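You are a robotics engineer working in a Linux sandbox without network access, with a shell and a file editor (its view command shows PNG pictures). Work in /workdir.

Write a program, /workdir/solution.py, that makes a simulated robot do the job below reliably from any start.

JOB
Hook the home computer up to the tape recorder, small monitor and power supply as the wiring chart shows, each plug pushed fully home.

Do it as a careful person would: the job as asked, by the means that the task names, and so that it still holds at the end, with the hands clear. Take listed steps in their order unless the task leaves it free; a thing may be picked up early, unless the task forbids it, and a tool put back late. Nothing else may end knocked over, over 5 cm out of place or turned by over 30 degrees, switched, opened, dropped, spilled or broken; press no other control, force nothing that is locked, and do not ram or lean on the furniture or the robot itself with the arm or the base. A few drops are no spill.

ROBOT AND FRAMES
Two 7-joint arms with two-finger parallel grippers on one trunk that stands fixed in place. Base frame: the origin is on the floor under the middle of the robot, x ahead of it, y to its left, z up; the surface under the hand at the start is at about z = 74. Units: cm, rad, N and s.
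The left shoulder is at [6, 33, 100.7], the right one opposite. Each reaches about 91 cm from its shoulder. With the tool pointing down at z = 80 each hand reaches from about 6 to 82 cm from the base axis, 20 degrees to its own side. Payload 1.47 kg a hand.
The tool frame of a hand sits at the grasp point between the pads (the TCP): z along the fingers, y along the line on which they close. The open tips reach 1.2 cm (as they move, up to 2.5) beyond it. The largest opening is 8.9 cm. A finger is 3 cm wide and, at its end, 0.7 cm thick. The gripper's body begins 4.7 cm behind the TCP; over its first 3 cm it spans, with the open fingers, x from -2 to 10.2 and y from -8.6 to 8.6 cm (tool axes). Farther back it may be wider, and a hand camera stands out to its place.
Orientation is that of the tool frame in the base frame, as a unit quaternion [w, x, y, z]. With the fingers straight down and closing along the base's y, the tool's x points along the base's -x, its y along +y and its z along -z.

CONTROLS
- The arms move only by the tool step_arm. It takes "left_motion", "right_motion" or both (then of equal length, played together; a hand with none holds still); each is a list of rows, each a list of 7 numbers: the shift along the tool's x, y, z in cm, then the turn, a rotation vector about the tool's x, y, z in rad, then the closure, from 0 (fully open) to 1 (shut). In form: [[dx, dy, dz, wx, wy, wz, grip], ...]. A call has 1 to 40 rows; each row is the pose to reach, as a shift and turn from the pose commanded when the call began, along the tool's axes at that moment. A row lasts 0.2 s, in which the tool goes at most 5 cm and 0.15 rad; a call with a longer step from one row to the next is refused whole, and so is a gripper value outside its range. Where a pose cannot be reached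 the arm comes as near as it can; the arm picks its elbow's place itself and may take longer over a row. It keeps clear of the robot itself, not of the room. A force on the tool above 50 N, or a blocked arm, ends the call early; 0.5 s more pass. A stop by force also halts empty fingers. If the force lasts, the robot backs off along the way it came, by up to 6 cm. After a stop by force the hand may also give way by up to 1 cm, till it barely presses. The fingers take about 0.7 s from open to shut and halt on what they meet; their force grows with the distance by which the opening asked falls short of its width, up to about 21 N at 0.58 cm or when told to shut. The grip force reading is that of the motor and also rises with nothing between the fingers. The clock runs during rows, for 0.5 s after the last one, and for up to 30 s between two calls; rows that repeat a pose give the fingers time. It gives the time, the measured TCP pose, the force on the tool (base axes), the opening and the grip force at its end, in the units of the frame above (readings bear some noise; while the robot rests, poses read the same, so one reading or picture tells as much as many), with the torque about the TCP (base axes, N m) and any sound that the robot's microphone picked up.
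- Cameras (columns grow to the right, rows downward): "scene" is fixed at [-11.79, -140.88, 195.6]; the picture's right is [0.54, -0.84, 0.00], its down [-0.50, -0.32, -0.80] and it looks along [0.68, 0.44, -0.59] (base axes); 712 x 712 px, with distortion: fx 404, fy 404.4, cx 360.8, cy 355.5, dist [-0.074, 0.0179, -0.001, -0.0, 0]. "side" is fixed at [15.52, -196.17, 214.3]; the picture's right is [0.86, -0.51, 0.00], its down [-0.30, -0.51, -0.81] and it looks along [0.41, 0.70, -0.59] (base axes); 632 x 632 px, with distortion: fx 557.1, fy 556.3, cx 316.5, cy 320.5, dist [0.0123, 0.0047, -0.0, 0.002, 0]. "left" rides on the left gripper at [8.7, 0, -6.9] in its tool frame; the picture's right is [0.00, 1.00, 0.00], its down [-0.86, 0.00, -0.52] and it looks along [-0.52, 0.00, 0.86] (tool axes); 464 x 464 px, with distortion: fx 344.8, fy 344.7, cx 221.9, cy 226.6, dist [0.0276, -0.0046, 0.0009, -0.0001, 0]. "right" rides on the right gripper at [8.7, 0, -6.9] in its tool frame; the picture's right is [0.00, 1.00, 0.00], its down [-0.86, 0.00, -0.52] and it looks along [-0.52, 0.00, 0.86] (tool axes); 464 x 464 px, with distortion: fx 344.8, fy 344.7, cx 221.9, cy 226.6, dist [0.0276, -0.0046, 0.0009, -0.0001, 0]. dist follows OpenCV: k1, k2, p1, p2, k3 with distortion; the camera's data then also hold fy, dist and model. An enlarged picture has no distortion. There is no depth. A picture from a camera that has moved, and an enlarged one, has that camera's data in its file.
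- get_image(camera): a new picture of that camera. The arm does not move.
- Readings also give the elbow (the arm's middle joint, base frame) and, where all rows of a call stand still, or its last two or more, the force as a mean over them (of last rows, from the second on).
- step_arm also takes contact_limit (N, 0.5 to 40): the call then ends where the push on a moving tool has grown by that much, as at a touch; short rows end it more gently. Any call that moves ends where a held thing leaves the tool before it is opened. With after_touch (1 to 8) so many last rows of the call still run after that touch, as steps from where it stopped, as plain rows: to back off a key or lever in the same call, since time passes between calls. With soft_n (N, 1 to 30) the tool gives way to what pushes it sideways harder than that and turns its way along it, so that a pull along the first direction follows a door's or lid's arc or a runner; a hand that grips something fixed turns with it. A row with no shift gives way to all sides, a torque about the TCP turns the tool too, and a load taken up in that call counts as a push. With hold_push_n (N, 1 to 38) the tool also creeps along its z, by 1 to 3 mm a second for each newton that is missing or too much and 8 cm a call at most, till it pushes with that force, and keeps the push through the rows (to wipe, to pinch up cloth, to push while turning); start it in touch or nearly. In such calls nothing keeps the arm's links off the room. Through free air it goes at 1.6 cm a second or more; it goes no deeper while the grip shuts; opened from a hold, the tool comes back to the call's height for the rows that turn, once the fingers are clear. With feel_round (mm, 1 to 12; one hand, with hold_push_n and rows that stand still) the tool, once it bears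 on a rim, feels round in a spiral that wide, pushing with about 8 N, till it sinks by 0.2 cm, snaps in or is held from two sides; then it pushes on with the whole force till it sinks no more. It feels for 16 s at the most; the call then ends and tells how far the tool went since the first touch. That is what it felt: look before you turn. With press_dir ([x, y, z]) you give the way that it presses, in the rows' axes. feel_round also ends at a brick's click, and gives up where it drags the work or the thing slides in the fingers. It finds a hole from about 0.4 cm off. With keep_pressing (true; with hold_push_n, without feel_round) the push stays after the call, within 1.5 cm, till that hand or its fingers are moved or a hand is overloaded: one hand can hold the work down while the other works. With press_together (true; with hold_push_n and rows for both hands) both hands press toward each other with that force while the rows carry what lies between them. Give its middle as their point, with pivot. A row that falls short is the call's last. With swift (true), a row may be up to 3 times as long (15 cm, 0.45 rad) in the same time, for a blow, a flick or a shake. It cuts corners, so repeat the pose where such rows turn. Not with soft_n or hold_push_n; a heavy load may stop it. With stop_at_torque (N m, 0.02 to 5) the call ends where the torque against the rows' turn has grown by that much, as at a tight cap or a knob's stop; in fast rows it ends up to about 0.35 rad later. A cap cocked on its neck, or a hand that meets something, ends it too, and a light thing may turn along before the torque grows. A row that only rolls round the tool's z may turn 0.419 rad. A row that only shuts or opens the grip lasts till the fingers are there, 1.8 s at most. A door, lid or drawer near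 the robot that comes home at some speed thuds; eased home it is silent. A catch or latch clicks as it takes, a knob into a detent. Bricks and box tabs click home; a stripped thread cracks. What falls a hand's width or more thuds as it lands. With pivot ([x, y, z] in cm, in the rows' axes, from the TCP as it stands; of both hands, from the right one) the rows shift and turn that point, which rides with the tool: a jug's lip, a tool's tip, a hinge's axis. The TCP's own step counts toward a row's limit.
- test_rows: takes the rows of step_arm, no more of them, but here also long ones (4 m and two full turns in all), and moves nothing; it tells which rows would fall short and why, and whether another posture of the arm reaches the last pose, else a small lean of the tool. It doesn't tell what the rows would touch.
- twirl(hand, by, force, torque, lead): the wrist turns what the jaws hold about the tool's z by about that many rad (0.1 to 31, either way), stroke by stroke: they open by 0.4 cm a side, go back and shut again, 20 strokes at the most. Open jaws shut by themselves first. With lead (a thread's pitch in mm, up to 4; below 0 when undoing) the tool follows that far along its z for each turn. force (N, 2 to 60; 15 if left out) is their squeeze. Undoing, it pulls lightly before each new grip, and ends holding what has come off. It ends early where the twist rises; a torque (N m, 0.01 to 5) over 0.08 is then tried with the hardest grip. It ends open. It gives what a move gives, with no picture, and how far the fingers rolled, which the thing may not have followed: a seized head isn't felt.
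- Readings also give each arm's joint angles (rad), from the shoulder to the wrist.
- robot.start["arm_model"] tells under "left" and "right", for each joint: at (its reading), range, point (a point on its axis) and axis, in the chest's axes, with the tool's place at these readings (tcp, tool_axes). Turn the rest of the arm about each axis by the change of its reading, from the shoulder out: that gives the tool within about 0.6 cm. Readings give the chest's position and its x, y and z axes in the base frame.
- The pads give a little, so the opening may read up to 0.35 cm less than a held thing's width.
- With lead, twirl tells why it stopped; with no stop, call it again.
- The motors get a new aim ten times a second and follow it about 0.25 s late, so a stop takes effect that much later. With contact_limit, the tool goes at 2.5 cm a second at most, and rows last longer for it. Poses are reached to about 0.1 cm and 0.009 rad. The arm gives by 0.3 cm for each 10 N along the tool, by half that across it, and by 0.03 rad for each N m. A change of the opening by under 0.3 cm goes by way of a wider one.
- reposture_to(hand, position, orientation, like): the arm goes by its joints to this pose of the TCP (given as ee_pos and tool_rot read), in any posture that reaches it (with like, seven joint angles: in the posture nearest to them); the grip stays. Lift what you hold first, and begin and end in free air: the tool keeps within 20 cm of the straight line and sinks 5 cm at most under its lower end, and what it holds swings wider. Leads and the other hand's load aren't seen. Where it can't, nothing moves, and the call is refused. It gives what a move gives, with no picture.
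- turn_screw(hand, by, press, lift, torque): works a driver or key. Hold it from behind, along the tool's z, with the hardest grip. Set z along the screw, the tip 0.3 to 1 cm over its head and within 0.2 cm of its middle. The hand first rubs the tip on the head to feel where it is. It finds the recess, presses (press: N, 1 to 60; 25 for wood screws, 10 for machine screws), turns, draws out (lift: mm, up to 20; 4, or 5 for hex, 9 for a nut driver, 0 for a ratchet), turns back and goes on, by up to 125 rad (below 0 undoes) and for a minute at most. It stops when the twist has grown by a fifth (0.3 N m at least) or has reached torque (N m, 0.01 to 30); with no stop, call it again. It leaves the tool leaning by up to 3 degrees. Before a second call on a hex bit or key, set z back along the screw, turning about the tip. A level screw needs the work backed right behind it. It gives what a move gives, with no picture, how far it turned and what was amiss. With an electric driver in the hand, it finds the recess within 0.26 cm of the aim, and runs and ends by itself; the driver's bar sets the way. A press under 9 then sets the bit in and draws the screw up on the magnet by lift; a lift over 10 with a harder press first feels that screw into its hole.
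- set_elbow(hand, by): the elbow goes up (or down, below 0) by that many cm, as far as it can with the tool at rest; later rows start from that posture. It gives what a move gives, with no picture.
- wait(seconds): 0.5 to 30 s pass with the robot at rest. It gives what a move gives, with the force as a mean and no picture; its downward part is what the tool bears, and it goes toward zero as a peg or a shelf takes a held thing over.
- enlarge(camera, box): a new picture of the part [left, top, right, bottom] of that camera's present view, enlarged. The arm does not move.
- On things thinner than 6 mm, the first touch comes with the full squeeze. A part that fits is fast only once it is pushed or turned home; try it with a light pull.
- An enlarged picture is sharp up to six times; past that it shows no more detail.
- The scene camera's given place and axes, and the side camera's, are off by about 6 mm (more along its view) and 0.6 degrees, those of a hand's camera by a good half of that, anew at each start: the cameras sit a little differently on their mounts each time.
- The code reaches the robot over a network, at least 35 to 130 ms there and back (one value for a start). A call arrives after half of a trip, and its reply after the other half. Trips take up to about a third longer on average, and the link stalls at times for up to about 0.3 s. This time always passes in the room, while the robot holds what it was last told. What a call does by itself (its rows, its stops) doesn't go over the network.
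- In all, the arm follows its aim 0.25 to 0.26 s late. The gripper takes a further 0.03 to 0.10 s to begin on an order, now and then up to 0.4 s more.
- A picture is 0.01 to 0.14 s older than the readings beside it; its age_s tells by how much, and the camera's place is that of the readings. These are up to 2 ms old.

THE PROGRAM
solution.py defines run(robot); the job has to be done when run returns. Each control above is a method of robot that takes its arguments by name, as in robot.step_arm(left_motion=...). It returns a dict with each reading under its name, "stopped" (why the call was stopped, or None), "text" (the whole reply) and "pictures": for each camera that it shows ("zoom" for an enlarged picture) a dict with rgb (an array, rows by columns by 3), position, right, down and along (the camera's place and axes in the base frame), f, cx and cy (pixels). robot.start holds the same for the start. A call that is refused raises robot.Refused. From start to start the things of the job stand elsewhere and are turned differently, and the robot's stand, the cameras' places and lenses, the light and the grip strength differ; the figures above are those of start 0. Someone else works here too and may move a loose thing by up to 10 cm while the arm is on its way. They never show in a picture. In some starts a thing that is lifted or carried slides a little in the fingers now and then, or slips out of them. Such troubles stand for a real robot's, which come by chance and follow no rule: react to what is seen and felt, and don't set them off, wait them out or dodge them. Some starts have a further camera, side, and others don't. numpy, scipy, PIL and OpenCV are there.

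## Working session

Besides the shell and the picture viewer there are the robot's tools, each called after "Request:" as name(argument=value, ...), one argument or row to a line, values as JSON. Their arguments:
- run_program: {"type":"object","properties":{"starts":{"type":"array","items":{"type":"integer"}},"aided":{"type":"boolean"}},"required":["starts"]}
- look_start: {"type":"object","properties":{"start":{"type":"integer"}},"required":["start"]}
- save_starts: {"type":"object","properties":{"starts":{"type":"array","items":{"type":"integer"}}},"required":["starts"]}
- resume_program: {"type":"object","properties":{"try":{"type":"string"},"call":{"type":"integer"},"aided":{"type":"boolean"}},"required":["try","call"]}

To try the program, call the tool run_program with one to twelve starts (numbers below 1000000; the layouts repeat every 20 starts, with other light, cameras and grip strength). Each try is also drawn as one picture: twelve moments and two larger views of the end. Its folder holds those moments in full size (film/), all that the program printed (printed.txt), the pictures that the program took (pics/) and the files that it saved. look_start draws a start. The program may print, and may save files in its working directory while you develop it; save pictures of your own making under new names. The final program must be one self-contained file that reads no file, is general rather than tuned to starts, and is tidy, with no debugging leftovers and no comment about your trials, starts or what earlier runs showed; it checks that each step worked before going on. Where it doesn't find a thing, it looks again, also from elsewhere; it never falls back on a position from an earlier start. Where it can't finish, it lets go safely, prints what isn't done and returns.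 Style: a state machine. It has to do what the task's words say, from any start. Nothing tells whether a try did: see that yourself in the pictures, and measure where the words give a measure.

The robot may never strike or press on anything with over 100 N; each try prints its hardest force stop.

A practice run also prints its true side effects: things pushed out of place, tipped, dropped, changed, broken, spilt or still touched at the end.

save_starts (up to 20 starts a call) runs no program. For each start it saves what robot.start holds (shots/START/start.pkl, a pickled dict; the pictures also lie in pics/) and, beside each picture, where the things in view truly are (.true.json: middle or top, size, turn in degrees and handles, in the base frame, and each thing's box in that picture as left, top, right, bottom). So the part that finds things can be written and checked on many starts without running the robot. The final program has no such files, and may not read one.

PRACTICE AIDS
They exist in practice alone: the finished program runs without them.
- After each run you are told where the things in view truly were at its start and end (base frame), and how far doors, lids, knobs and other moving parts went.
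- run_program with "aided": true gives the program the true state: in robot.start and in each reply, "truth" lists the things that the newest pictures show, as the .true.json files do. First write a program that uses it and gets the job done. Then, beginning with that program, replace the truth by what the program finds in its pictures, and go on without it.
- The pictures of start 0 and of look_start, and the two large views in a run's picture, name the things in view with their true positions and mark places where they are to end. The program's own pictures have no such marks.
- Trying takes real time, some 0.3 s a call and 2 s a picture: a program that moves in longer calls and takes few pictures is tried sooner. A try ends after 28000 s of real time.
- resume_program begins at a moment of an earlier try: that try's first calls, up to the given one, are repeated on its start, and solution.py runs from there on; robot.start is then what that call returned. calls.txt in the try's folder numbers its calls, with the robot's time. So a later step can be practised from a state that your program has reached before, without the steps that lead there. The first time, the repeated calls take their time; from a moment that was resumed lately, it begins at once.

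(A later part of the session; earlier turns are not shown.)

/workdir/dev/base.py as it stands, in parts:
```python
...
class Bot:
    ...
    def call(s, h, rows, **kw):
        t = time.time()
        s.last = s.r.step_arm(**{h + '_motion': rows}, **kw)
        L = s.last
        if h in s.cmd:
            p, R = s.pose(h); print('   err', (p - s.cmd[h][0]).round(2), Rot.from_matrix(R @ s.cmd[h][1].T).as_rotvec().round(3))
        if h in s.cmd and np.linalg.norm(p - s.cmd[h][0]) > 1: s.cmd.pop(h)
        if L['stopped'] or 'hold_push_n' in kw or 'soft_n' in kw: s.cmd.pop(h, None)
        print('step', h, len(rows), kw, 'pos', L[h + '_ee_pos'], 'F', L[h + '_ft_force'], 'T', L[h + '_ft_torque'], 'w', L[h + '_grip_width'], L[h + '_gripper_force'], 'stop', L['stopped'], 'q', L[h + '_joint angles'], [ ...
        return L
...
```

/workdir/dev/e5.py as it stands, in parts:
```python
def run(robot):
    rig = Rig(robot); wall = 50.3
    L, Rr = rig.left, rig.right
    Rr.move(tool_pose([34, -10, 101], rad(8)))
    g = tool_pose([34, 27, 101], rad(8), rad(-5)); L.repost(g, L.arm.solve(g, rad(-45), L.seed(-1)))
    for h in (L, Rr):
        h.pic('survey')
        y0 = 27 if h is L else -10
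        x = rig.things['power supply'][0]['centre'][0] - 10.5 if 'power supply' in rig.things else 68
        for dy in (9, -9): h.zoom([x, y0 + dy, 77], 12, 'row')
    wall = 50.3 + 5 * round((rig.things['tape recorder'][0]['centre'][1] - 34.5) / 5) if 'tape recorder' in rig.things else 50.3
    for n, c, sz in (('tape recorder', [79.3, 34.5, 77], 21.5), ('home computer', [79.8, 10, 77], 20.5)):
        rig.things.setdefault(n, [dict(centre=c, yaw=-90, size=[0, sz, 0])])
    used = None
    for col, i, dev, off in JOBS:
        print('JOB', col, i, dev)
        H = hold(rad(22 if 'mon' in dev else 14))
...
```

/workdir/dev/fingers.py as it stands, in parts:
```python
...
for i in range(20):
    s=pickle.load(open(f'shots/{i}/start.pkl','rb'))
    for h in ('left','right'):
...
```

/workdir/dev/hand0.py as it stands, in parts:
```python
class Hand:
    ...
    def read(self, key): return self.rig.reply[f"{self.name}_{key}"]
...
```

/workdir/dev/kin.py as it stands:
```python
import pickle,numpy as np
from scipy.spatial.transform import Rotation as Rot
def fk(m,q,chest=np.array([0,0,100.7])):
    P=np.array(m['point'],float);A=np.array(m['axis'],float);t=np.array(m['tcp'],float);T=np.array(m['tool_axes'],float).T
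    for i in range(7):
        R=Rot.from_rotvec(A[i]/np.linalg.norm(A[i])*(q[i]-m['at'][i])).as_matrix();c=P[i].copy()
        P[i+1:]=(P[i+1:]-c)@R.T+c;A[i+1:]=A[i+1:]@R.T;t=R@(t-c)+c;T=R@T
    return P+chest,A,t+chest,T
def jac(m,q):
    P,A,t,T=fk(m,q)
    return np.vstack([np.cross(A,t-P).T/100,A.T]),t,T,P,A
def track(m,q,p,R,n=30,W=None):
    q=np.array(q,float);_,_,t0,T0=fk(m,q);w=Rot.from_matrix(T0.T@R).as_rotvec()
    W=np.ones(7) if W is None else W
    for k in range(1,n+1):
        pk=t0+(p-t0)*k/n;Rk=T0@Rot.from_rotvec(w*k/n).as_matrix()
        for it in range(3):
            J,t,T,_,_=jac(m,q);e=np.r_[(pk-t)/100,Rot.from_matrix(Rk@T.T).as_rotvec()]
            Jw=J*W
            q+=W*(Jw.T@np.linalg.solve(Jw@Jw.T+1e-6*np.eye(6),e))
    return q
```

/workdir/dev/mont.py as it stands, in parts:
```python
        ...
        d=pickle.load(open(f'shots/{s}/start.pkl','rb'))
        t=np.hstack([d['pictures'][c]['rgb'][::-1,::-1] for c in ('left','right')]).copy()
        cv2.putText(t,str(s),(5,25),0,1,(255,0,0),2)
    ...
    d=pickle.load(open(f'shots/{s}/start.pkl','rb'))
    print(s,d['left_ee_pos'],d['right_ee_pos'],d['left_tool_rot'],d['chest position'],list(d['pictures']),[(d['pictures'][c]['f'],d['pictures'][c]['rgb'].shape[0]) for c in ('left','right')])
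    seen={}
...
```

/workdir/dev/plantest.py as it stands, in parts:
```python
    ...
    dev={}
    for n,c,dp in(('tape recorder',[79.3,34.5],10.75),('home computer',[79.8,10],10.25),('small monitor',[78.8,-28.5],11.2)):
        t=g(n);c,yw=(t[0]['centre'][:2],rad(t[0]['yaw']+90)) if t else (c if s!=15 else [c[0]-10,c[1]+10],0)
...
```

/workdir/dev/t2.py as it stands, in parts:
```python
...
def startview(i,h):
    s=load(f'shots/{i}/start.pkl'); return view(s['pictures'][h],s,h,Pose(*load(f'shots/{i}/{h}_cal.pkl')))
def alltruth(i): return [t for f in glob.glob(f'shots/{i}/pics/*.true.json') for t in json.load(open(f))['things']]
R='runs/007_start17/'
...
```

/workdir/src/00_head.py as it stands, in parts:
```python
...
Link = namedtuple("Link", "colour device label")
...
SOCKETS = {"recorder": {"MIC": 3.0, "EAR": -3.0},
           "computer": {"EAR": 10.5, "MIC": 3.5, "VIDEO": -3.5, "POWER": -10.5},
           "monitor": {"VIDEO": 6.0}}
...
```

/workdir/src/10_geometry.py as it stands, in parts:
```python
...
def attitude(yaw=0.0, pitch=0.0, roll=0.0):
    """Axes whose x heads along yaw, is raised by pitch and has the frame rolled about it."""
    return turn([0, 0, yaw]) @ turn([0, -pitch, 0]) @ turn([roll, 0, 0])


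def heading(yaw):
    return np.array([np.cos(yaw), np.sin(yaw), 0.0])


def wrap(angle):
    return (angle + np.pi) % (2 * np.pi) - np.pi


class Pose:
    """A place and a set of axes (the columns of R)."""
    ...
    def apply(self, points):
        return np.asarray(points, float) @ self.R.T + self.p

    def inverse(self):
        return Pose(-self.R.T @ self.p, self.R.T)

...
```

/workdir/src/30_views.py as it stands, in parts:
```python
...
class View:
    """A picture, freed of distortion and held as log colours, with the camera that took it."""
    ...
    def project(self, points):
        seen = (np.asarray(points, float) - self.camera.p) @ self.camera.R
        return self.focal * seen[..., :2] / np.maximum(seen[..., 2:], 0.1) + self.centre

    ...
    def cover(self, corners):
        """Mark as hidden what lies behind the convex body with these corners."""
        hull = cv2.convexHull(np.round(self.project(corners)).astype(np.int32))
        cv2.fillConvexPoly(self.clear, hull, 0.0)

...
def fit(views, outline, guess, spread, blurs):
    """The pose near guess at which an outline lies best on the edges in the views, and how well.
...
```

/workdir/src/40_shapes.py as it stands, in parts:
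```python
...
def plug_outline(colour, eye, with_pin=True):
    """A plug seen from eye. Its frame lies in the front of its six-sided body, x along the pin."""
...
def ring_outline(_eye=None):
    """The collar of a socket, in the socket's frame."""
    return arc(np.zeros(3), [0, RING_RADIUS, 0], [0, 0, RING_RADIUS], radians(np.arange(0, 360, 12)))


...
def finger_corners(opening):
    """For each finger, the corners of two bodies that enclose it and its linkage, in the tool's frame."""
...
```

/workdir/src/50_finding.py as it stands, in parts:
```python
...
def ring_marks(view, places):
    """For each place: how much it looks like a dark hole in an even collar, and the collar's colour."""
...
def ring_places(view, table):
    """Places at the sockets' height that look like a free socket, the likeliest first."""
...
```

```bash
cd /workdir && cut -c1-260 runs/008_start0/printed.txt | head -120
```

```text
FIRST_LOOK None call 0 t 0 rt 1
   calib left True [-0.16 -0.14  0.04]
   view v000 l f 345
   devices 0.8s rec [68.47 34.1  74.  ] -0.1; mon [84.54  1.56 74.  ] -0.1 (err [13.7  32.72  0.  ] 9.9)
   wall 49.397264146949595
   calib right True [-0.31  0.03  0.7 ]
   view v001 r f 345
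   devices 0.7s rec [68.47 34.1  74.  ] -0.1; mon [ 65.61 -28.32  74.  ] -8.1 (err [0.26 0.   0.  ] 1.9); com [69.46 10.08 74.  ] -0.1
   wall 49.397264146949595
SURVEY None call 0 t 0 rt 10
   #1 repo l [-1.2 -0.9  1.   2.4  0.8  1.3  2.5] p [ 45.49  33.09 100.01] F [0.8 0.2 0.2] w 8.86/0  
   calib left True [-0.14 -0.1   0.07]
   view v002 l f 757
   view v003 l f 757
   view v004 l f 345
   devices 0.7s rec [68.52 34.26 74.  ] -0.2 (err [-0.03 -0.24  0.  ] -0.2); mon [ 65.61 -28.32  74.  ] -8.1 (err [0.26 0.   0.  ] 1.9); com [69.56  9.63 74.  ] -0.3
   wall 50.26444940984665
   plugs 3.2s black 
   plugs 3.2s red [56.07 15.61 74.6 ] -7.2 (err [-0.09 -0.23  0.  ] 0.8) q1.87; [63.31 36.47 74.6 ] -14.8 (err [-0.11 -0.16  0.  ] 0.2) q1.82
   plugs 3.2s white [60.35 31.   74.6 ] -1.2 (err [ 0.05 -0.18  0.  ] -0.2) q1.78; [59.53 20.67 74.6 ] 7.9 (err [-0.1  -0.29  0.  ] -0.1) q1.56
   plugs 3.2s yellow 
   #5 repo r [-0.3 -0.2  0.9  2.1  0.   1.  -2.5] p [45.58 -5.37 99.99] F [-0.2  0.  -0.6] w 8.86/0  
   calib right True [-0.31  0.03  0.73]
   view v005 r f 743
   view v006 r f 743
   view v007 r f 345
   devices 0.3s rec [68.52 34.26 74.  ] -0.2 (err [-0.03 -0.24  0.  ] -0.2); mon [ 65.64 -28.22  74.  ] -7.5 (err [0.27 0.1  0.  ] 2.5); com [69.58 10.06 74.  ] -0.0 (err [0.03 0.06 0.  ] -0.0)
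   wall 50.26444940984665
   plugs 3.5s black [62.58  0.51 74.6 ] -0.5 (err [-0.22  0.01  0.  ] -0.5) q2.07
   plugs 3.5s red [63.31 36.47 74.6 ] -14.8 (err [-0.11 -0.16  0.  ] 0.2) q1.82; [56.13 16.09 74.6 ] -6.2 (err [-0.09  0.25  0.  ] 1.8) q1.30
   plugs 3.5s white [60.35 31.   74.6 ] -1.2 (err [ 0.05 -0.18  0.  ] -0.2) q1.78; [59.53 20.67 74.6 ] 7.9 (err [-0.1  -0.29  0.  ] -0.1) q1.56
   plugs 3.5s yellow [ 52.47 -23.58  74.6 ] -10.4 (err [-0.2  -0.03  0.  ] 1.6) q1.83; [59.16  6.67 74.6 ] -15.2 (err [-0.2  -0.08  0.  ] -3.2) q1.79
   #9 repo r [ 0.7 -0.4 -0.4  2.4 -0.3  1.  -2.7] p [ 45.57 -24.99 100.01] F [-0.2 -0.3 -0.1] w 8.86/0  
   calib right True [-0.3   0.02  0.69]
   view v008 r f 743
   view v009 r f 743
   view v010 r f 345
   devices 0.3s rec [68.52 34.26 74.  ] -0.2 (err [-0.03 -0.24  0.  ] -0.2); mon [ 65.64 -28.33  74.  ] -9.5 (err [ 0.28 -0.01  0.  ] 0.5); com [69.53 10.15 74.  ] 0.2 (err [-0.02  0.15  0.  ] 0.2)
   wall 50.26444940984665
   plugs 1.3s black [62.61  0.6  74.6 ] 1.2 (err [-0.19  0.1   0.  ] 1.2) q1.94; [ 68.18 -11.73  74.6 ] 3.0 (err [  5.38 -12.23   0.  ] 3.0) q0.79
   plugs 1.3s red [63.31 36.47 74.6 ] -14.8 (err [-0.11 -0.16  0.  ] 0.2) q1.82; [56.13 16.09 74.6 ] -6.2 (err [-0.09  0.25  0.  ] 1.8) q1.30
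   plugs 1.3s white [60.35 31.   74.6 ] -1.2 (err [ 0.05 -0.18  0.  ] -0.2) q1.78; [59.53 20.67 74.6 ] 7.9 (err [-0.1  -0.29  0.  ] -0.1) q1.56
   plugs 1.3s yellow [ 52.55 -23.63  74.6 ] -12.7 (err [-0.11 -0.06  0.  ] -0.7) q1.81; [59.16  6.67 74.6 ] -15.2 (err [-0.2  -0.08  0.  ] -3.2) q1.79
TOUCH_TABLE None call 12 t 32 rt 50
   #13 step r 4 p [ 45.59 -24.98 100.02] F [-0.1 -0.1 -0.5] w 0.00/17  
   REFUSED reposture_to it found no way there; nothing moved
   #15 repo r [-2.1 -0.8  2.5  1.2  0.4  1.1 -2.7] p [64.11  6.1  92.79] F [ 0.7 -0.1  0.9] w 0.00/17  
   #16 step r 5 p [63.93  6.18 78.1 ] F [0.6 0.3 0.2] w 0.00/17  
   #17 step r 22 p [64.05  6.17 76.73] F [ 0.2 -0.1  0.8] w 0.00/18 stopped in row 12 (right hand): the force on the tool changed by as much as was asked; the commanded pose now lies on the row's line, as far along as the tool got ["stopped in row 12 (right ha
   #18 step r 8 p [61.03  6.17 89.95] F [-0.1  0.7  0.4] w 0.00/17  
CHOOSE None call 18 t 52 rt 69
   plan 0.1s ('left', array([14.,  0.,  0.]), (2.5, 0.35), -42, True)
APPROACH white/recorder/EAR call 18 t 52 rt 69
   #19 repo r [ 0.8 -1.1 -0.5  2.4 -0.5  1.6 -2.8] p [ 32.01 -34.01 107.96] F [0.9 0.2 0.3] w 0.00/18  
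   #20 step l 4 p [ 45.49  33.09 100.01] F [-0.2  0.3  0.1] w 2.44/0  
   #21 repo l [-1.7 -0.7  1.6  2.1  0.9  1.   2.5] p [57.98 31.02 92.87] F [ 0.9  0.3 -0.8] w 2.44/0  
   #22 step l 4 p [57.8  31.21 85.92] F [-0.4  0.1 -0.8] w 2.44/0  
   view v011 l f 345
   devices 0.0s rec [68.44 34.42 74.  ] -1.6 (err [-0.11 -0.08  0.  ] -1.6); mon [ 65.64 -28.33  74.  ] -9.5 (err [ 0.28 -0.01  0.  ] 0.5); com [69.53 10.15 74.  ] 0.2 (err [-0.02  0.15  0.  ] 0.2)
   plugs 0.5s white [60.28 31.19 74.6 ] -2.1 (err [-0.02  0.01  0.  ] -1.1) q1.85; [59.53 20.67 74.6 ] 7.9 (err [-0.1  -0.29  0.  ] -0.1) q1.56
GRASP white/recorder/EAR call 23 t 61 rt 81
   #24 step l 4 p [57.91 31.32 79.39] F [ 0.8  0.7 -0.5] w 2.44/0  
   view v012 l f 1068
   fit_plug [60.38 31.21 74.6 ] -1.3 (err [0.08 0.03 0.  ] -0.3) m 0.29 shift [0.1  0.02 0.  ] share 1.00
   #26 step l 6 p [57.99 31.31 76.95] F [-0.3  0.7 -0.2] w 2.44/0  
   #27 step l 4 p [57.98 31.31 76.95] F [-0.2  0.   0.4] w 1.45/21  
   view v013 l f 1195
   fit_plug [60.4  31.25 74.6 ] -1.3 (err [-0.01  0.09 -0.  ] 0.7) m 0.20 shift [0.02 0.   0.  ] share 0.44
   held [60.38 31.25 74.6 ] -1.3 (err [-0.02  0.09 -0.  ] 0.7)
CARRY white/recorder/EAR call 28 t 69 rt 91
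   #29 step l 9 p [60.5  31.66 81.85] F [-0.3  0.2 -0.6] w 1.45/21  
   view v014 l f 345
   devices 0.0s rec [68.37 34.42 74.  ] -0.7 (err [-0.18 -0.08  0.  ] -0.7); mon [ 65.64 -28.33  74.  ] -9.5 (err [ 0.28 -0.01  0.  ] 0.5); com [69.53 10.15 74.  ] 0.2 (err [-0.02  0.15  0.  ] 0.2)
   #31 step l 7 p [62.99 31.46 78.62] F [ 0.2 -0.3  0.2] w 1.45/21  
AIM white/recorder/EAR call 31 t 75 rt 104
   view v015 l f 943
   fit_plug [65.42 31.4  76.27] -1.3 (err [ 0.02  0.05 -0.03] 0.7) m 0.32 shift [0.01 0.   0.  ] share 0.39
   ring None False true err False
   held [65.39 31.4  76.27] -1.3 (err [-0.01  0.04 -0.03] 0.7)
LAY_DOWN white/recorder/EAR call 32 t 75 rt 105
   #33 step l 14 p [58.19 31.33 77.56] F [ 0.  -0.8  0.2] w 1.45/21  
   #34 step l 3 p [58.09 31.27 76.93] F [-0.2  0.3  0.7] w 1.45/21 stopped in row 3 (left hand): the force on the tool changed by as much as was asked; the commanded pose now lies on the row's line, as far along as the tool got ["stopped in row 3 (left hand): 
   #35 step l 4 p [58.09 31.27 76.93] F [ 0.4 -0.7  0. ] w 2.54/0  
   #36 step l 8 p [55.01 31.24 90.18] F [ 0.9 -1.2 -0.4] w 2.54/0  
   view v016 l f 345
   devices 0.1s mon [ 65.64 -28.33  74.  ] -9.5 (err [ 0.28 -0.01  0.  ] 0.5); com [69.48  9.74 74.  ] -0.6 (err [-0.07 -0.26  0.  ] -0.6); rec [68.56 34.37 74.  ] -1.4 (err [ 0.01 -0.13  0.  ] -1.4)
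   plugs 0.7s white [60.42 31.12 74.6 ] -3.8 (err [-0.07 -0.01  0.  ] 0.2) q1.76; [59.84 20.25 74.6 ] -2.7 (err [-0.06 -0.11  0.  ] -0.7) q1.45
CHOOSE white/recorder/EAR call 37 t 86 rt 123
   plan 0.1s ('left', array([14.,  0.,  0.]), (2.5, 0.35), -42, True)
APPROACH white/recorder/EAR call 37 t 86 rt 123
   #38 repo l [-1.7 -0.7  1.6  2.1  0.9  1.   2.5] p [58.05 31.21 92.86] F [-0.5  0.5  0.2] w 2.54/0  
   #39 step l 4 p [57.96 31.23 85.86] F [-0.9 -0.1  0.4] w 2.54/0  
   view v017 l f 345
   devices 0.1s mon [ 65.64 -28.33  74.  ] -9.5 (err [ 0.28 -0.01  0.  ] 0.5); com [69.63  9.79 74.  ] 0.2 (err [ 0.08 -0.21  0.  ] 0.2); rec [68.43 34.44 74.  ] -0.4 (err [-0.12 -0.06  0.  ] -0.4)
   plugs 0.7s white [60.4  31.17 74.6 ] -4.2 (err [-0.1   0.04  0.  ] -0.2) q1.75; [56.68 20.7  74.6 ] 167.0 (err [-3.23  0.23  0.  ] 169.0) q0.81
GRASP white/recorder/EAR call 40 t 90 rt 128
   #41 step l 4 p [57.92 31.34 79.29] F [ 0.2  0.4 -0.3] w 2.54/0  
   view v018 l f 1068
   fit_plug [60.5  31.15 74.6 ] -4.5 (err [-0.    0.04  0.  ] -0.5) m 0.30 shift [ 0.1  -0.01  0.  ] share 1.00
   #43 step l 6 p [58.11 31.31 76.85] F [-0.2  0.6 -1.2] w 2.54/0  
   #44 step l 4 p [58.11 31.31 76.85] F [-0.2  0.3 -0.3] w 1.43/21  
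   view v019 l f 1195
   fit_plug [60.55 31.11 74.6 ] -4.6 (err [ 0.06 -0.01 -0.  ] -0.6) m 0.22 shift [ 0.06  0.   -0.  ] share 0.50
   held [60.49 31.11 74.6 ] -4.6 (err [-0. -0. -0.] -0.6)
CARRY white/recorder/EAR call 45 t 97 rt 136
   #46 step l 9 p [59.87 31.38 81.73] F [-1.  -0.5 -0.4] w 0.01/16 stopped in row 8 (left hand): the held thing left the tool; the commanded pose is now the measured one ['stopped in row 8 (left hand): the held thing left the tool; the commanded pose is now th
   #47 step l 4 p [59.88 31.38 81.71] F [ 0.2 -0.1  0.4] w 2.47/0  
   #48 step l 6 p [56.82 31.49 89.96] F [-0.1 -0.1 -0.4] w 2.47/0  
   view v020 l f 345
   devices 0.1s mon [ 65.64 -28.33  74.  ] -9.5 (err [ 0.28 -0.01  0.  ] 0.5); com [69.47  9.76 74.  ] -0.4 (err [-0.08 -0.24  0.  ] -0.4); rec [68.47 34.38 74.  ] -1.1 (err [-0.08 -0.12  0.  ] -1.1)
   plugs 0.8s white [61.56 29.15 74.6 ] -17.0 (err [-0.06 -0.12  0.  ] 0.0) q1.77; [59.84 20.27 74.6 ] -1.7 (err [-0.06 -0.21  0.  ] -0.7) q1.36
CHOOSE white/recorder/EAR call 49 t 104 rt 149
   plan 0.1s ('left', array([14.,  0.,  0.]), (2.5, 0.35), -42, True)
APPROACH white/recorder/EAR call 49 t 104 rt 149
   #50 repo l [-1.8 -0.7  1.6  2.   0.9  1.   2.3] p [59.24 29.88 92.87] F [-0.4  0.2  0.3] w 2.47/0  
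   #51 step l 4 p [59.27 29.96 85.97] F [ 0.2 -0.5  0.8] w 2.47/0  
   view v021 l f 345
   devices 0.1s mon [ 65.64 -28.33  74.  ] -9.5 (err [ 0.28 -0.01  0.  ] 0.5); com [69.56  9.68 74.  ] -0.2 (err [ 0.01 -0.32  0.  ] -0.2); rec [68.45 34.47 74.  ] -0.7 (err [-0.1  -0.03  0.  ] -0.7)
   plugs 0.8s white [61.55 29.21 74.6 ] -17.2 (err [-0.08 -0.07  0.  ] -0.2) q1.78; [59.81 20.22 74.6 ] -2.9 (err [-0.09 -0.26  0.  ] -1.9) q1.28
GRASP white/recorder/EAR call 52 t 108 rt 154
```

```bash
cd /workdir && grep -E '^[A-Z_]+ ' runs/008_start0/printed.txt | awk '{print $1}' | sort | uniq -c; grep -E 'ring|held' runs/008_start0/printed.txt | cut -c1-120 | head -50; du -sh runs/008_start0
```

```text
     39 AIM
     64 APPROACH
     44 CARRY
     69 CHOOSE
      1 END
      1 FINAL_CHECK
      1 FINISH
      1 FIRST_LOOK
     61 GRASP
     47 LAY_DOWN
      2 SURVEY
      1 TOUCH_TABLE
   held [60.38 31.25 74.6 ] -1.3 (err [-0.02  0.09 -0.  ] 0.7)
   ring None False true err False
   held [65.39 31.4  76.27] -1.3 (err [-0.01  0.04 -0.03] 0.7)
   held [60.49 31.11 74.6 ] -4.6 (err [-0. -0. -0.] -0.6)
   #46 step l 9 p [59.87 31.38 81.73] F [-1.  -0.5 -0.4] w 0.01/16 stopped in row 8 (left hand): the held thing left the
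   held [61.61 29.21 74.6 ] -16.7 (err [-0.02 -0.07 -0.  ] -0.7)
   ring None False true err False
   held [65.5  31.41 76.33] -0.9 (err [-0.01 -0.03  0.23] 2.1 tp -4)
   held [60.55 31.27 74.6 ] -3.3 (err [0.05 0.06 0.  ] 0.7)
   ring None False true err False
   held [65.54 31.41 76.3 ] -0.3 (err [ 0.04  0.03 -0.  ] 0.7)
   held [60.35 31.6  74.6 ] -2.7 (err [0.05 0.06 0.  ] 0.3)
   ring None False true err False
   held [65.5  31.38 76.26] -0.3 (err [-0.   -0.   -0.04] 0.7)
   held [60.38 19.85 74.6 ] -4.8 (err [-0.01 -0.07  0.  ] -0.8)
   ring None False true err False
   held [66.74 20.34 76.25] -0.1 (err [ 0.04  0.02 -0.05] -1.1)
   held [61.47 17.27 74.6 ] -0.2 (err [-0.03 -0.05 -0.  ] -1.2)
   ring None False true err False
   held [66.82 20.25 76.34] -0.2 (err [ 0.02 -0.07 -0.06] -1.2)
   held [61.65 17.07 74.6 ] -12.0 (err [-0.02 -0.19 -0.1 ] -5.0)
   held [66.81 20.25 76.33] -0.3 (err [ 0.   -0.24 -0.07] -4.3)
   held [61.63 17.13 74.6 ] -10.5 (err [-0.15 -0.16 -0.1 ] -4.5)
   ring None False true err False
   held [66.81 20.33 76.3 ] -0.6 (err [-0.1  -0.24  0.  ] -4.6)
   held [61.6  18.05 74.6 ] 25.3 (err [-0.16  0.17 -0.1 ] 3.3)
   held [66.73  6.26 76.33] -0.3 (err [-0.18  0.13 -0.07] 3.7)
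   held [63.45 36.54 74.6 ] -15.2 (err [ 0.01 -0.03 -0.  ] 0.8)
   ring None False true err False
   held [65.51 37.42 76.27] -0.3 (err [ 0.01  0.02 -0.03] -0.3)
   held [60.3  37.34 74.6 ] -9.3 (err [ 0.01  0.03 -0.  ] -0.3)
   ring None False true err False
   held [65.49 37.28 76.3 ] 0.2 (err [-0.01 -0.02  0.  ] 0.2)
   held [60.31 36.98 74.6 ] -8.9 (err [ 0.03 -0.03  0.  ] 0.1)
   held [65.53 37.34 76.29] -0.3 (err [ 0.03 -0.04 -0.01] 0.7 tp -2)
   held [60.41 37.16 74.6 ] -8.7 (err [ 0.01  0.05 -0.  ] 0.3)
   #251 step l 9 p [57.99 37.46 81.54] F [ 0.5 -0.1  0.5] w 0.00/17 stopped in row 6 (left hand): the held thing left th
   held [56.18 14.68 74.59] -4.3 (err [-0.12  0.13 -0.11] 3.7)
   ring None False true err False
   held [66.81 13.29 76.35] -0.4 (err [-0.1   0.15 -0.05] 2.6 tp -1)
   held [61.82 16.72 74.6 ] 17.9 (err [-0.1   0.14 -0.1 ] 2.9)
   #287 step l 24 p [60.83  5.21 81.9 ] F [-0.8 -0.2  1. ] w 0.01/16 stopped in row 18 (left hand): the held thing left 
   held [63.7   6.12 74.6 ] -18.8 (err [-0.18 -0.12 -0.28] -4.8 tp 8)
   held [66.67 13.57 76.33] 0.2 (err [-0.17 -0.09 -0.25] -2.8 tp 6)
   held [61.62 -4.3  74.6 ] -21.4 (err [-0.17 -0.19 -0.1 ] -3.4)
   held [66.7  13.49 76.34] -0.4 (err [-0.2  -0.17 -0.06] -3.4)
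   held [56.39  7.19 87.6 ] -7.8 (err [-2.99 -0.26 13.  ] 1.2)
   held [59.44  6.89 74.6 ] -20.4 (err [-0.04 -0.24 -0.  ] -4.4 tp -1)
   ring None False true err False
   held [67.18  6.55 76.3 ] -0.1 (err [-0.03 -0.25 -0.  ] -4.1 tp -1)
286M	runs/008_start0
```

```bash
cd /workdir && cat > dev/off.py <<'EOF'
import glob,os,pickle,json,time,sys
for f in sorted(glob.glob('/workdir/src/[0-8]*.py')): exec(open(f).read())
rad=radians
np.set_printoptions(precision=2,suppress=True,linewidth=160)
I=Pose([0,0,0],np.eye(3))
def tool(r,h):
    w,x,y,z=r[h+'_tool_rot']; return Pose(r[h+'_ee_pos'],Rotation.from_quat([x,y,z,w]).as_matrix())
def load(f): return pickle.load(open(f,'rb'))
def calib(pic,read,h):
    v=View(pic); v.camera=tool(read,h).inverse()@v.camera
    return fit([v],finger_outline,I,[.25,.25,.3,.005,.005,.005],[.2,.08,.03])[0].inverse()
def view(pic,read,h,C):
    v=View(pic); T=tool(read,h); v.camera=T@C@T.inverse()@v.camera
    for b in finger_corners(read[h+'_grip_width']): v.cover(T.apply(b))
    return v
def true_plugs(truth,col):
    return [Pose(np.array(t['centre'])+attitude(rad(t['yaw']+90),rad(90-t['tilt']))[:,0]*(3.8-t['size'][2]/2),attitude(rad(t['yaw']+90),rad(90-t['tilt']))) for t in truth if t['name']==col+' plug']
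def draw(v,items,k=1,gamma=.7):
    im=(255*(np.clip(np.exp(v.colours)-10,0,255)/255)**gamma).astype(np.uint8)[...,::-1].copy()
    if k!=1: im=cv2.resize(im,None,fx=k,fy=k,interpolation=cv2.INTER_CUBIC)
    for P,c in items:
        for u in (v.project(P)+.5)*k-.5: cv2.circle(im,(int(np.clip(u[0]*16,-1e5,1e5)),int(np.clip(u[1]*16,-1e5,1e5))),16,c,-1,cv2.LINE_AA,4)
    return im[::-1,::-1].copy()
def label(im,s):
    cv2.putText(im,s,(3,14),0,.45,(0,0,0),3); cv2.putText(im,s,(3,14),0,.45,(0,255,255),1); return im
def tile(T,cols,out='view/a.png',size=None):
    T=[cv2.resize(t,(size,size),interpolation=cv2.INTER_AREA) if size else t for t in T]
    while len(T)%cols: T.append(np.zeros_like(T[0]))
    cv2.imwrite(out,np.vstack([np.hstack(T[i:i+cols]) for i in range(0,len(T),cols)]))
NAMES={'recorder':'tape recorder','computer':'home computer','monitor':'small monitor','supply':'power supply'}
def true_device(truth,n):
    for t in truth or []:
        if t['name']==NAMES[n]:
            yw=rad(t['yaw']+90); return Pose(np.array([*t['centre'][:2],74.])-heading(yw)*(t['size'][1]/2-(0.7 if n=='monitor' else 0)),attitude(yw))
def startview(i,h):
    s=load(f'shots/{i}/start.pkl'); return view(s['pictures'][h],s,h,Pose(*load(f'shots/{i}/{h}_cal.pkl')))
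def alltruth(i): return [t for f in glob.glob(f'shots/{i}/pics/*.true.json') for t in json.load(open(f))['things']]
class Rec:
    def __init__(s,f):
        d=s.d=load(f); s.f=f; s.name=f.split('/')[-2][:3]+'/'+f[-7:-4]; s.state=d['state']; s.link=d['link'] and Link(*d['link']); s.tool=Pose(*d['tool']); s.mount=Pose(*d['mount'])
        s.truth=[t for v in d['truth'].values() for t in v]; s.zoom='dist' not in d['pic']; s.hand=d['hand']
        s.held=d['held'] and Pose(*d['held']); s.plug=d['plug'] and Pose(*d['plug'])
        s.devices={k:Pose(*v) for k,v in (d['devices'] or {}).items()}; s.filled=[Link(*l) for l in d['filled'] or []]
    def view(s):
        v=View(s.d['pic']); v.camera=s.tool@s.mount@s.tool.inverse()@v.camera
        for b in finger_corners(s.d['opening']): v.cover(s.tool.apply(b))
        return v
    def socket(s,true=False):
        D=true_device(s.truth,s.link.device) if true else s.devices.get(s.link.device)
        return D and D@Pose([0,SOCKETS[s.link.device][s.link.label],3],np.eye(3))
def recs(pat,state=None,zoom=None):
    for f in sorted(glob.glob(f'runs/{pat}/v*.pkl')):
        r=Rec(f)
        if (state is None or r.state in state.split()) and (zoom is None or r.zoom==zoom): yield r
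EOF
cat > dev/t7.py <<'EOF'
exec(open('dev/off.py').read())
T=[]
R=list(recs('008*','aim'))
for r in R[::3][:12]:
    v=r.view(); S=r.socket(); P=r.tool@r.held
    im=draw(v,[(S.apply(ring_outline()[:,:3]),(0,255,0)),(P.apply(plug_outline(r.link.colour,P.inverse().apply(v.camera.p))[:,:3]),(255,0,255))])
    m=(v.clear[::-1,::-1]<.5); im[m]=im[m]*.6+np.array([60,0,0])
    T.append(label(im,r.name+' '+r.link.device))
    print(r.name,[S.inverse().apply(p) for p in ring_places(v,74)][:2],ring_marks(v,S.p[None])[0],fit([v],ring_outline,S,[0.2,0.12,0,0,0,0],[0.08,0.03,0.015])[1])
tile(T,4,size=400)
EOF
python3 dev/t7.py
```

```text
008/015 [] [0.] 0.7905992193606741
008/037 [] [0.] 0.7894524863546876
008/055 [] [0.] 0.357751860238745
008/073 [] [0.] 0.7648923864101749
008/096 [] [0.] 0.3576968964843489
008/121 [] [0.] 0.3560037358389869
008/139 [] [0.] 0.3657001193880808
008/179 [] [0.] 0.3443794929508635
008/198 [] [0.] 0.7758400525719541
008/217 [] [0.] 0.3176522087159288
008/268 [] [0.] 0.42310146227058576
008/286 [] [0.] 0.36944631666468336
```

View /workdir/view/a.png

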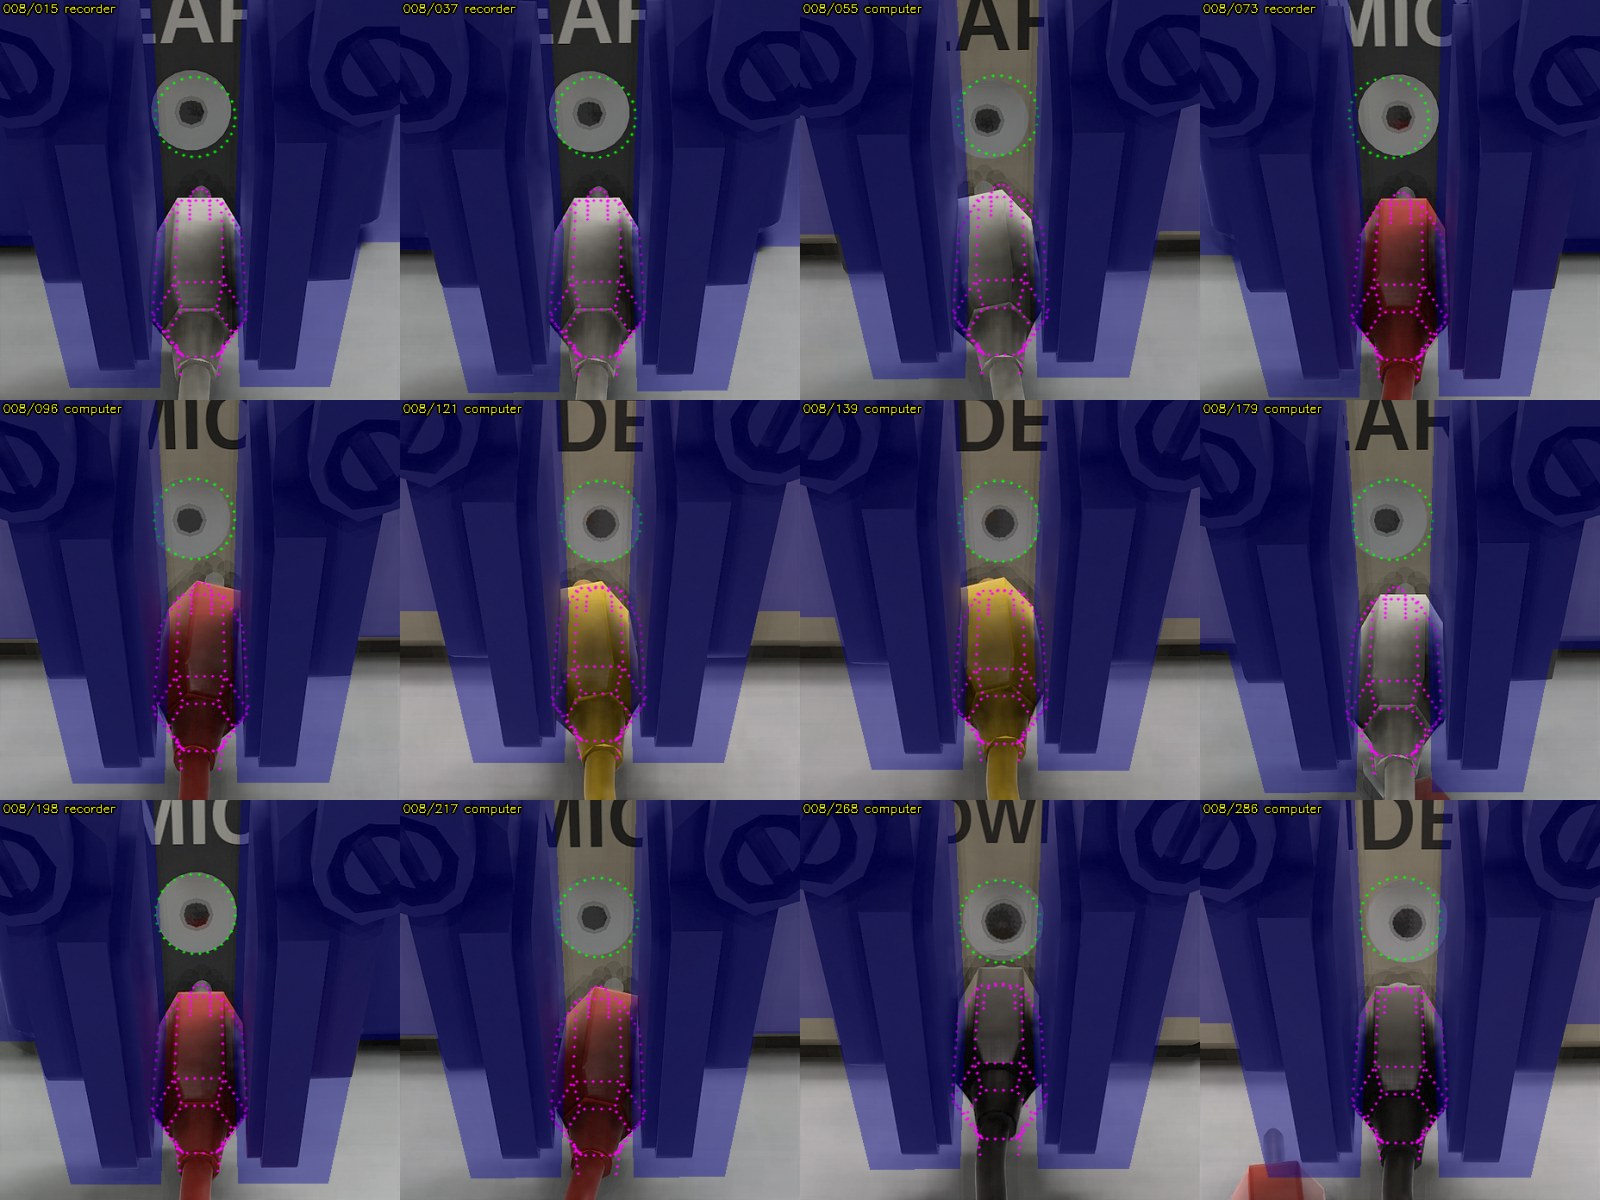

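```bash
cd /workdir && cat > dev/t8.py <<'EOF'
exec(open('dev/off.py').read())
R=[r for r in recs('008*','aim grasp',True) if r.d['opening']<1.7]
for r in R:
    P=r.tool@r.held; T=min(true_plugs(r.truth,r.link.colour),key=lambda t:norm(t.p-P.p))
    print(r.name,r.state[:3],r.link.colour[:3],r.d['opening'],'true in held',P.inverse().apply(T.p),'yaw %.0f pitch %.0f'%(np.degrees(wrap(T.yaw-P.yaw)),np.degrees(T.pitch-P.pitch)),end='\n' if r.state=='aim' else ' | ')
EOF
python3 dev/t8.py | sed 's/true in held//g' | cut -c1-200; cat dev/post.py | head -40
```

```text
008/013 gra whi 1.45  [ 0.02 -0.09  0.  ] yaw -1 pitch 0 | 008/015 aim whi 1.45  [ 0.01 -0.05  0.03] yaw -1 pitch 0
008/019 gra whi 1.43  [0. 0. 0.] yaw 1 pitch 0 | 008/023 gra whi 1.41  [0.02 0.07 0.  ] yaw 1 pitch 0 | 008/025 aim whi 1.23  [-0.01  0.03 -0.31] yaw -2 pitch -4
008/029 gra whi 1.44  [-0.05 -0.06 -0.  ] yaw -1 pitch -0 | 008/031 aim whi 1.44  [-0.04 -0.03  0.  ] yaw -1 pitch -0
008/035 gra whi 1.44  [-0.05 -0.06 -0.  ] yaw -0 pitch -0 | 008/037 aim whi 1.44  [0.   0.   0.04] yaw -1 pitch 0
008/041 gra whi 1.43  [ 0.01  0.07 -0.  ] yaw 1 pitch -0 | 008/043 aim whi 1.43  [-0.04 -0.02  0.05] yaw 1 pitch 0
008/047 gra whi 1.45  [0.03 0.05 0.  ] yaw 1 pitch 0 | 008/049 aim whi 1.45  [-0.02  0.07  0.06] yaw 1 pitch 0
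008/053 gra whi 1.34  [-0.    0.19  0.1 ] yaw 5 pitch -0 | 008/055 aim whi 1.34  [-0.02  0.24  0.07] yaw 4 pitch 0
008/059 gra whi 1.35  [0.13 0.17 0.1 ] yaw 5 pitch -0 | 008/061 aim whi 1.35  [ 0.08  0.25 -0.01] yaw 5 pitch 0
008/065 gra whi 1.36  [ 0.15 -0.18  0.1 ] yaw -3 pitch -0 | 008/067 aim whi 1.35  [ 0.17 -0.14  0.07] yaw -4 pitch -0
008/071 gra red 1.46  [-0.01  0.03  0.  ] yaw -1 pitch 0 | 008/073 aim red 1.46  [-0.01 -0.02  0.03] yaw 0 pitch 0
008/077 gra red 1.44  [-0.01 -0.03  0.  ] yaw 0 pitch 0 | 008/079 aim red 1.44  [ 0.01  0.02 -0.  ] yaw -0 pitch -0
008/083 gra red 1.44  [-0.03  0.03 -0.  ] yaw -0 pitch -0 | 008/085 aim red 1.28  [-0.03  0.04 -0.03] yaw -1 pitch -2
008/089 gra red 1.42  [-0.02 -0.05  0.  ] yaw -0 pitch 0 | 008/094 gra red 1.35  [ 0.12 -0.14  0.11] yaw -4 pitch 0 | 008/096 aim red 1.35  [ 0.09 -0.15  0.03] yaw -3 pitch -1
008/100 gra red 1.36  [ 0.1  -0.15  0.1 ] yaw -3 pitch -0 | 008/104 gra red 1.26  [0.11 0.13 0.47] yaw 5 pitch 8 | 008/106 aim red 1.25  [0.13 0.09 0.4 ] yaw 3 pitch 6
008/110 gra red 1.36  [0.15 0.2  0.1 ] yaw 3 pitch -0 | 008/112 aim red 1.36  [0.19 0.18 0.06] yaw 3 pitch -0
008/119 gra yel 1.33  [ 0.02  0.24 -0.03] yaw 4 pitch -1 | 008/121 aim yel 1.29  [ 0.02  0.25 -0.02] yaw 4 pitch -1
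008/125 gra yel 1.36  [ 0.09 -0.24  0.09] yaw -4 pitch -0 | 008/127 aim yel 1.36  [ 0.08 -0.18  0.05] yaw -4 pitch -0
008/131 gra yel 1.33  [0.07 0.15 0.12] yaw 3 pitch 1 | 008/133 aim yel 1.33  [0.01 0.1  0.21] yaw 2 pitch 1
008/137 gra yel 1.38  [0.05 0.17 0.1 ] yaw 4 pitch -0 | 008/139 aim yel 1.38  [0.06 0.18 0.09] yaw 3 pitch 0
008/161 gra whi 1.28  [-0.31 -0.04  0.24] yaw -1 pitch -3 | 008/163 aim whi 1.28  [-0.22 -0.04  0.25] yaw -1 pitch -3
008/167 gra whi 1.34  [-0.02 -0.11  0.09] yaw -2 pitch -0 | 008/169 aim whi 1.34  [-0.05 -0.12  0.05] yaw -2 pitch -0
008/173 gra whi 1.42  [-0.1  -0.22  0.12] yaw -5 pitch 1 | 008/177 gra whi 1.41  [-0.12 -0.08  0.01] yaw -1 pitch 0 | 008/179 aim whi 1.41  [-0.   -0.07  0.08] yaw -1 pitch -0
008/183 gra whi 1.45  [-0.   -0.04 -0.  ] yaw -1 pitch -0 | 008/185 aim whi 1.45  [-0.04 -0.03 -0.01] yaw -1 pitch -0
008/190 gra red 1.35  [ 0.05 -0.13  0.06] yaw -3 pitch -2 | 008/192 aim red 1.35  [ 0.09 -0.1   0.03] yaw -2 pitch -2
008/196 gra red 1.42  [-0.  0. -0.] yaw -0 pitch -0 | 008/198 aim red 1.42  [-0.01  0.05  0.09] yaw -0 pitch -0
008/202 gra red 1.43  [-0.07  0.02 -0.  ] yaw -0 pitch -0 | 008/204 aim red 1.43  [ 0.01  0.01 -0.01] yaw 0 pitch -0
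008/208 gra red 1.42  [-0.08  0.01 -0.  ] yaw 0 pitch -0 | 008/210 aim red 1.42  [-0.07 -0.03  0.02] yaw 0 pitch -0
008/215 gra red 1.36  [-0.01 -0.23  0.1 ] yaw -4 pitch -0 | 008/217 aim red 1.36  [ 0.11 -0.16  0.11] yaw -4 pitch 0
008/221 gra red 1.31  [-0.05 -0.03  0.12] yaw -1 pitch 1 | 008/223 aim red 1.31  [-0.07 -0.08  0.13] yaw -2 pitch -0
008/227 gra red 1.25  [ 0.15 -0.03  0.08] yaw 0 pitch -1 | 008/229 aim red 1.25  [0.11 0.02 0.14] yaw -1 pitch -0
008/266 gra bla 1.44  [ 0.64 -0.06 -0.  ] yaw -1 pitch -0 | 008/268 aim bla 1.44  [ 0.6  -0.   -0.02] yaw -1 pitch -0
008/272 gra bla 1.37  [0.12 0.16 0.1 ] yaw 5 pitch 0 | 008/274 aim bla 1.37  [0.11 0.16 0.13] yaw 3 pitch -0
008/278 gra bla 1.43  [ 0.02 -0.08 -0.02] yaw -1 pitch -1 | 008/280 aim bla 1.43  [-0.01 -0.02  0.03] yaw -1 pitch -1
008/284 gra bla 1.43  [-0.01 -0.01 -0.02] yaw 1 pitch -1 | 008/286 aim bla 1.43  [0.01 0.05 0.01] yaw 0 pitch -1
008/290 gra bla 1.43  [-0.03 -0.02 -0.  ] yaw 0 pitch -0 | 008/292 aim bla 1.43  [-0.05  0.03 -0.03] yaw 0 pitch -0
008/296 gra bla 1.44  [ 0.46 -0.05 -0.  ] yaw -1 pitch -0 | 008/298 aim bla 1.44  [0.38 0.04 0.03] yaw 0 pitch -0
008/302 gra bla 1.47  [ 0.07  0.02 -0.  ] yaw 0 pitch -0 | 008/304 aim bla 1.47  [0.01 0.02 0.07] yaw -0 pitch -0
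008/308 gra bla 1.43  [-0.03 -0.05 -0.01] yaw -1 pitch -0 | 008/310 aim bla 1.43  [-0.04 -0.08  0.06] yaw -1 pitch -0
008/314 gra bla 1.41  [ 0.46 -0.09  0.  ] yaw -1 pitch 0 | 008/318 gra bla 1.43  [ 0.47  0.03 -0.  ] yaw -0 pitch -0 | 008/320 aim bla 1.43  [0.39 0.01 0.07] yaw 0 pitch 0
import sys;sys.path.insert(0,'dev')
from kin import *
from base import pose_rot
from scipy.optimize import least_squares
np.set_printoptions(precision=2,suppress=True,linewidth=200)
M=pickle.load(open('shots/2/start.pkl','rb'))['arm_model']
def lean(h,P):
    u=P[4]-P[0];u/=np.linalg.norm(u);e=P[3]-P[0];e-=u*(e@u)
    s=np.cross([0,0,1],u);s/=np.linalg.norm(s);v=np.cross(u,s)
    return np.arctan2(e@s,e@v)
def ik(h,p,R,sw,q0):
    def f(q):
        P,A,t,T=fk(M[h],q)
        return np.r_[(t-p)/30,Rot.from_matrix(R@T.T).as_rotvec(),lean(h,P)-sw,1e-3*(q-q0)]
    r=least_squares(f,q0);return r.x,np.abs(r.fun[:7]).max()
if __name__=='__main__':
  for tilt in (0,15):
   for sw in (-20,-35):
    print('tilt',tilt,'lean',sw)
    for p in ([32,42],[32,18],[45,44],[45,12],[65,40],[65,13]):
        out=[]
        for yaw in (-25,0,25):
            q,e=ik('left',np.array([*p,77.]),pose_rot(tilt,yaw),np.radians(sw),np.array([-0.8,-0.6,0.65,2.2,0.35,1.2,2.86]))
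            out.append(f'{q} {e:.2f}')
        print(p,*out,fk(M['left'],q)[0][3])
```

```bash
cd /workdir && cat > dev/t9.py <<'EOF'
exec(open('dev/off.py').read())
T=[]
for n in (265,266,268,295,296,298,289,290,292,52,53,55):
    r=Rec('runs/008_start0/v%03d.pkl'%n); v=r.view()
    P=r.tool@r.held if r.d['opening']<1.7 else r.plug
    P=min(true_plugs(r.truth,r.link.colour),key=lambda t:norm(t.p-P.p))
    E=plug_outline(r.link.colour,P.inverse().apply(v.camera.p))[::2,:3]
    T.append(label(draw(v,[(P.apply(E),(0,255,0))],gamma=.55),r.name+' '+r.state))
tile([T[i] for i in (0,3,6,9,1,4,7,10,2,5,8,11)],4,size=420)
EOF
python3 dev/t9.py
```

```text
(no output)
```

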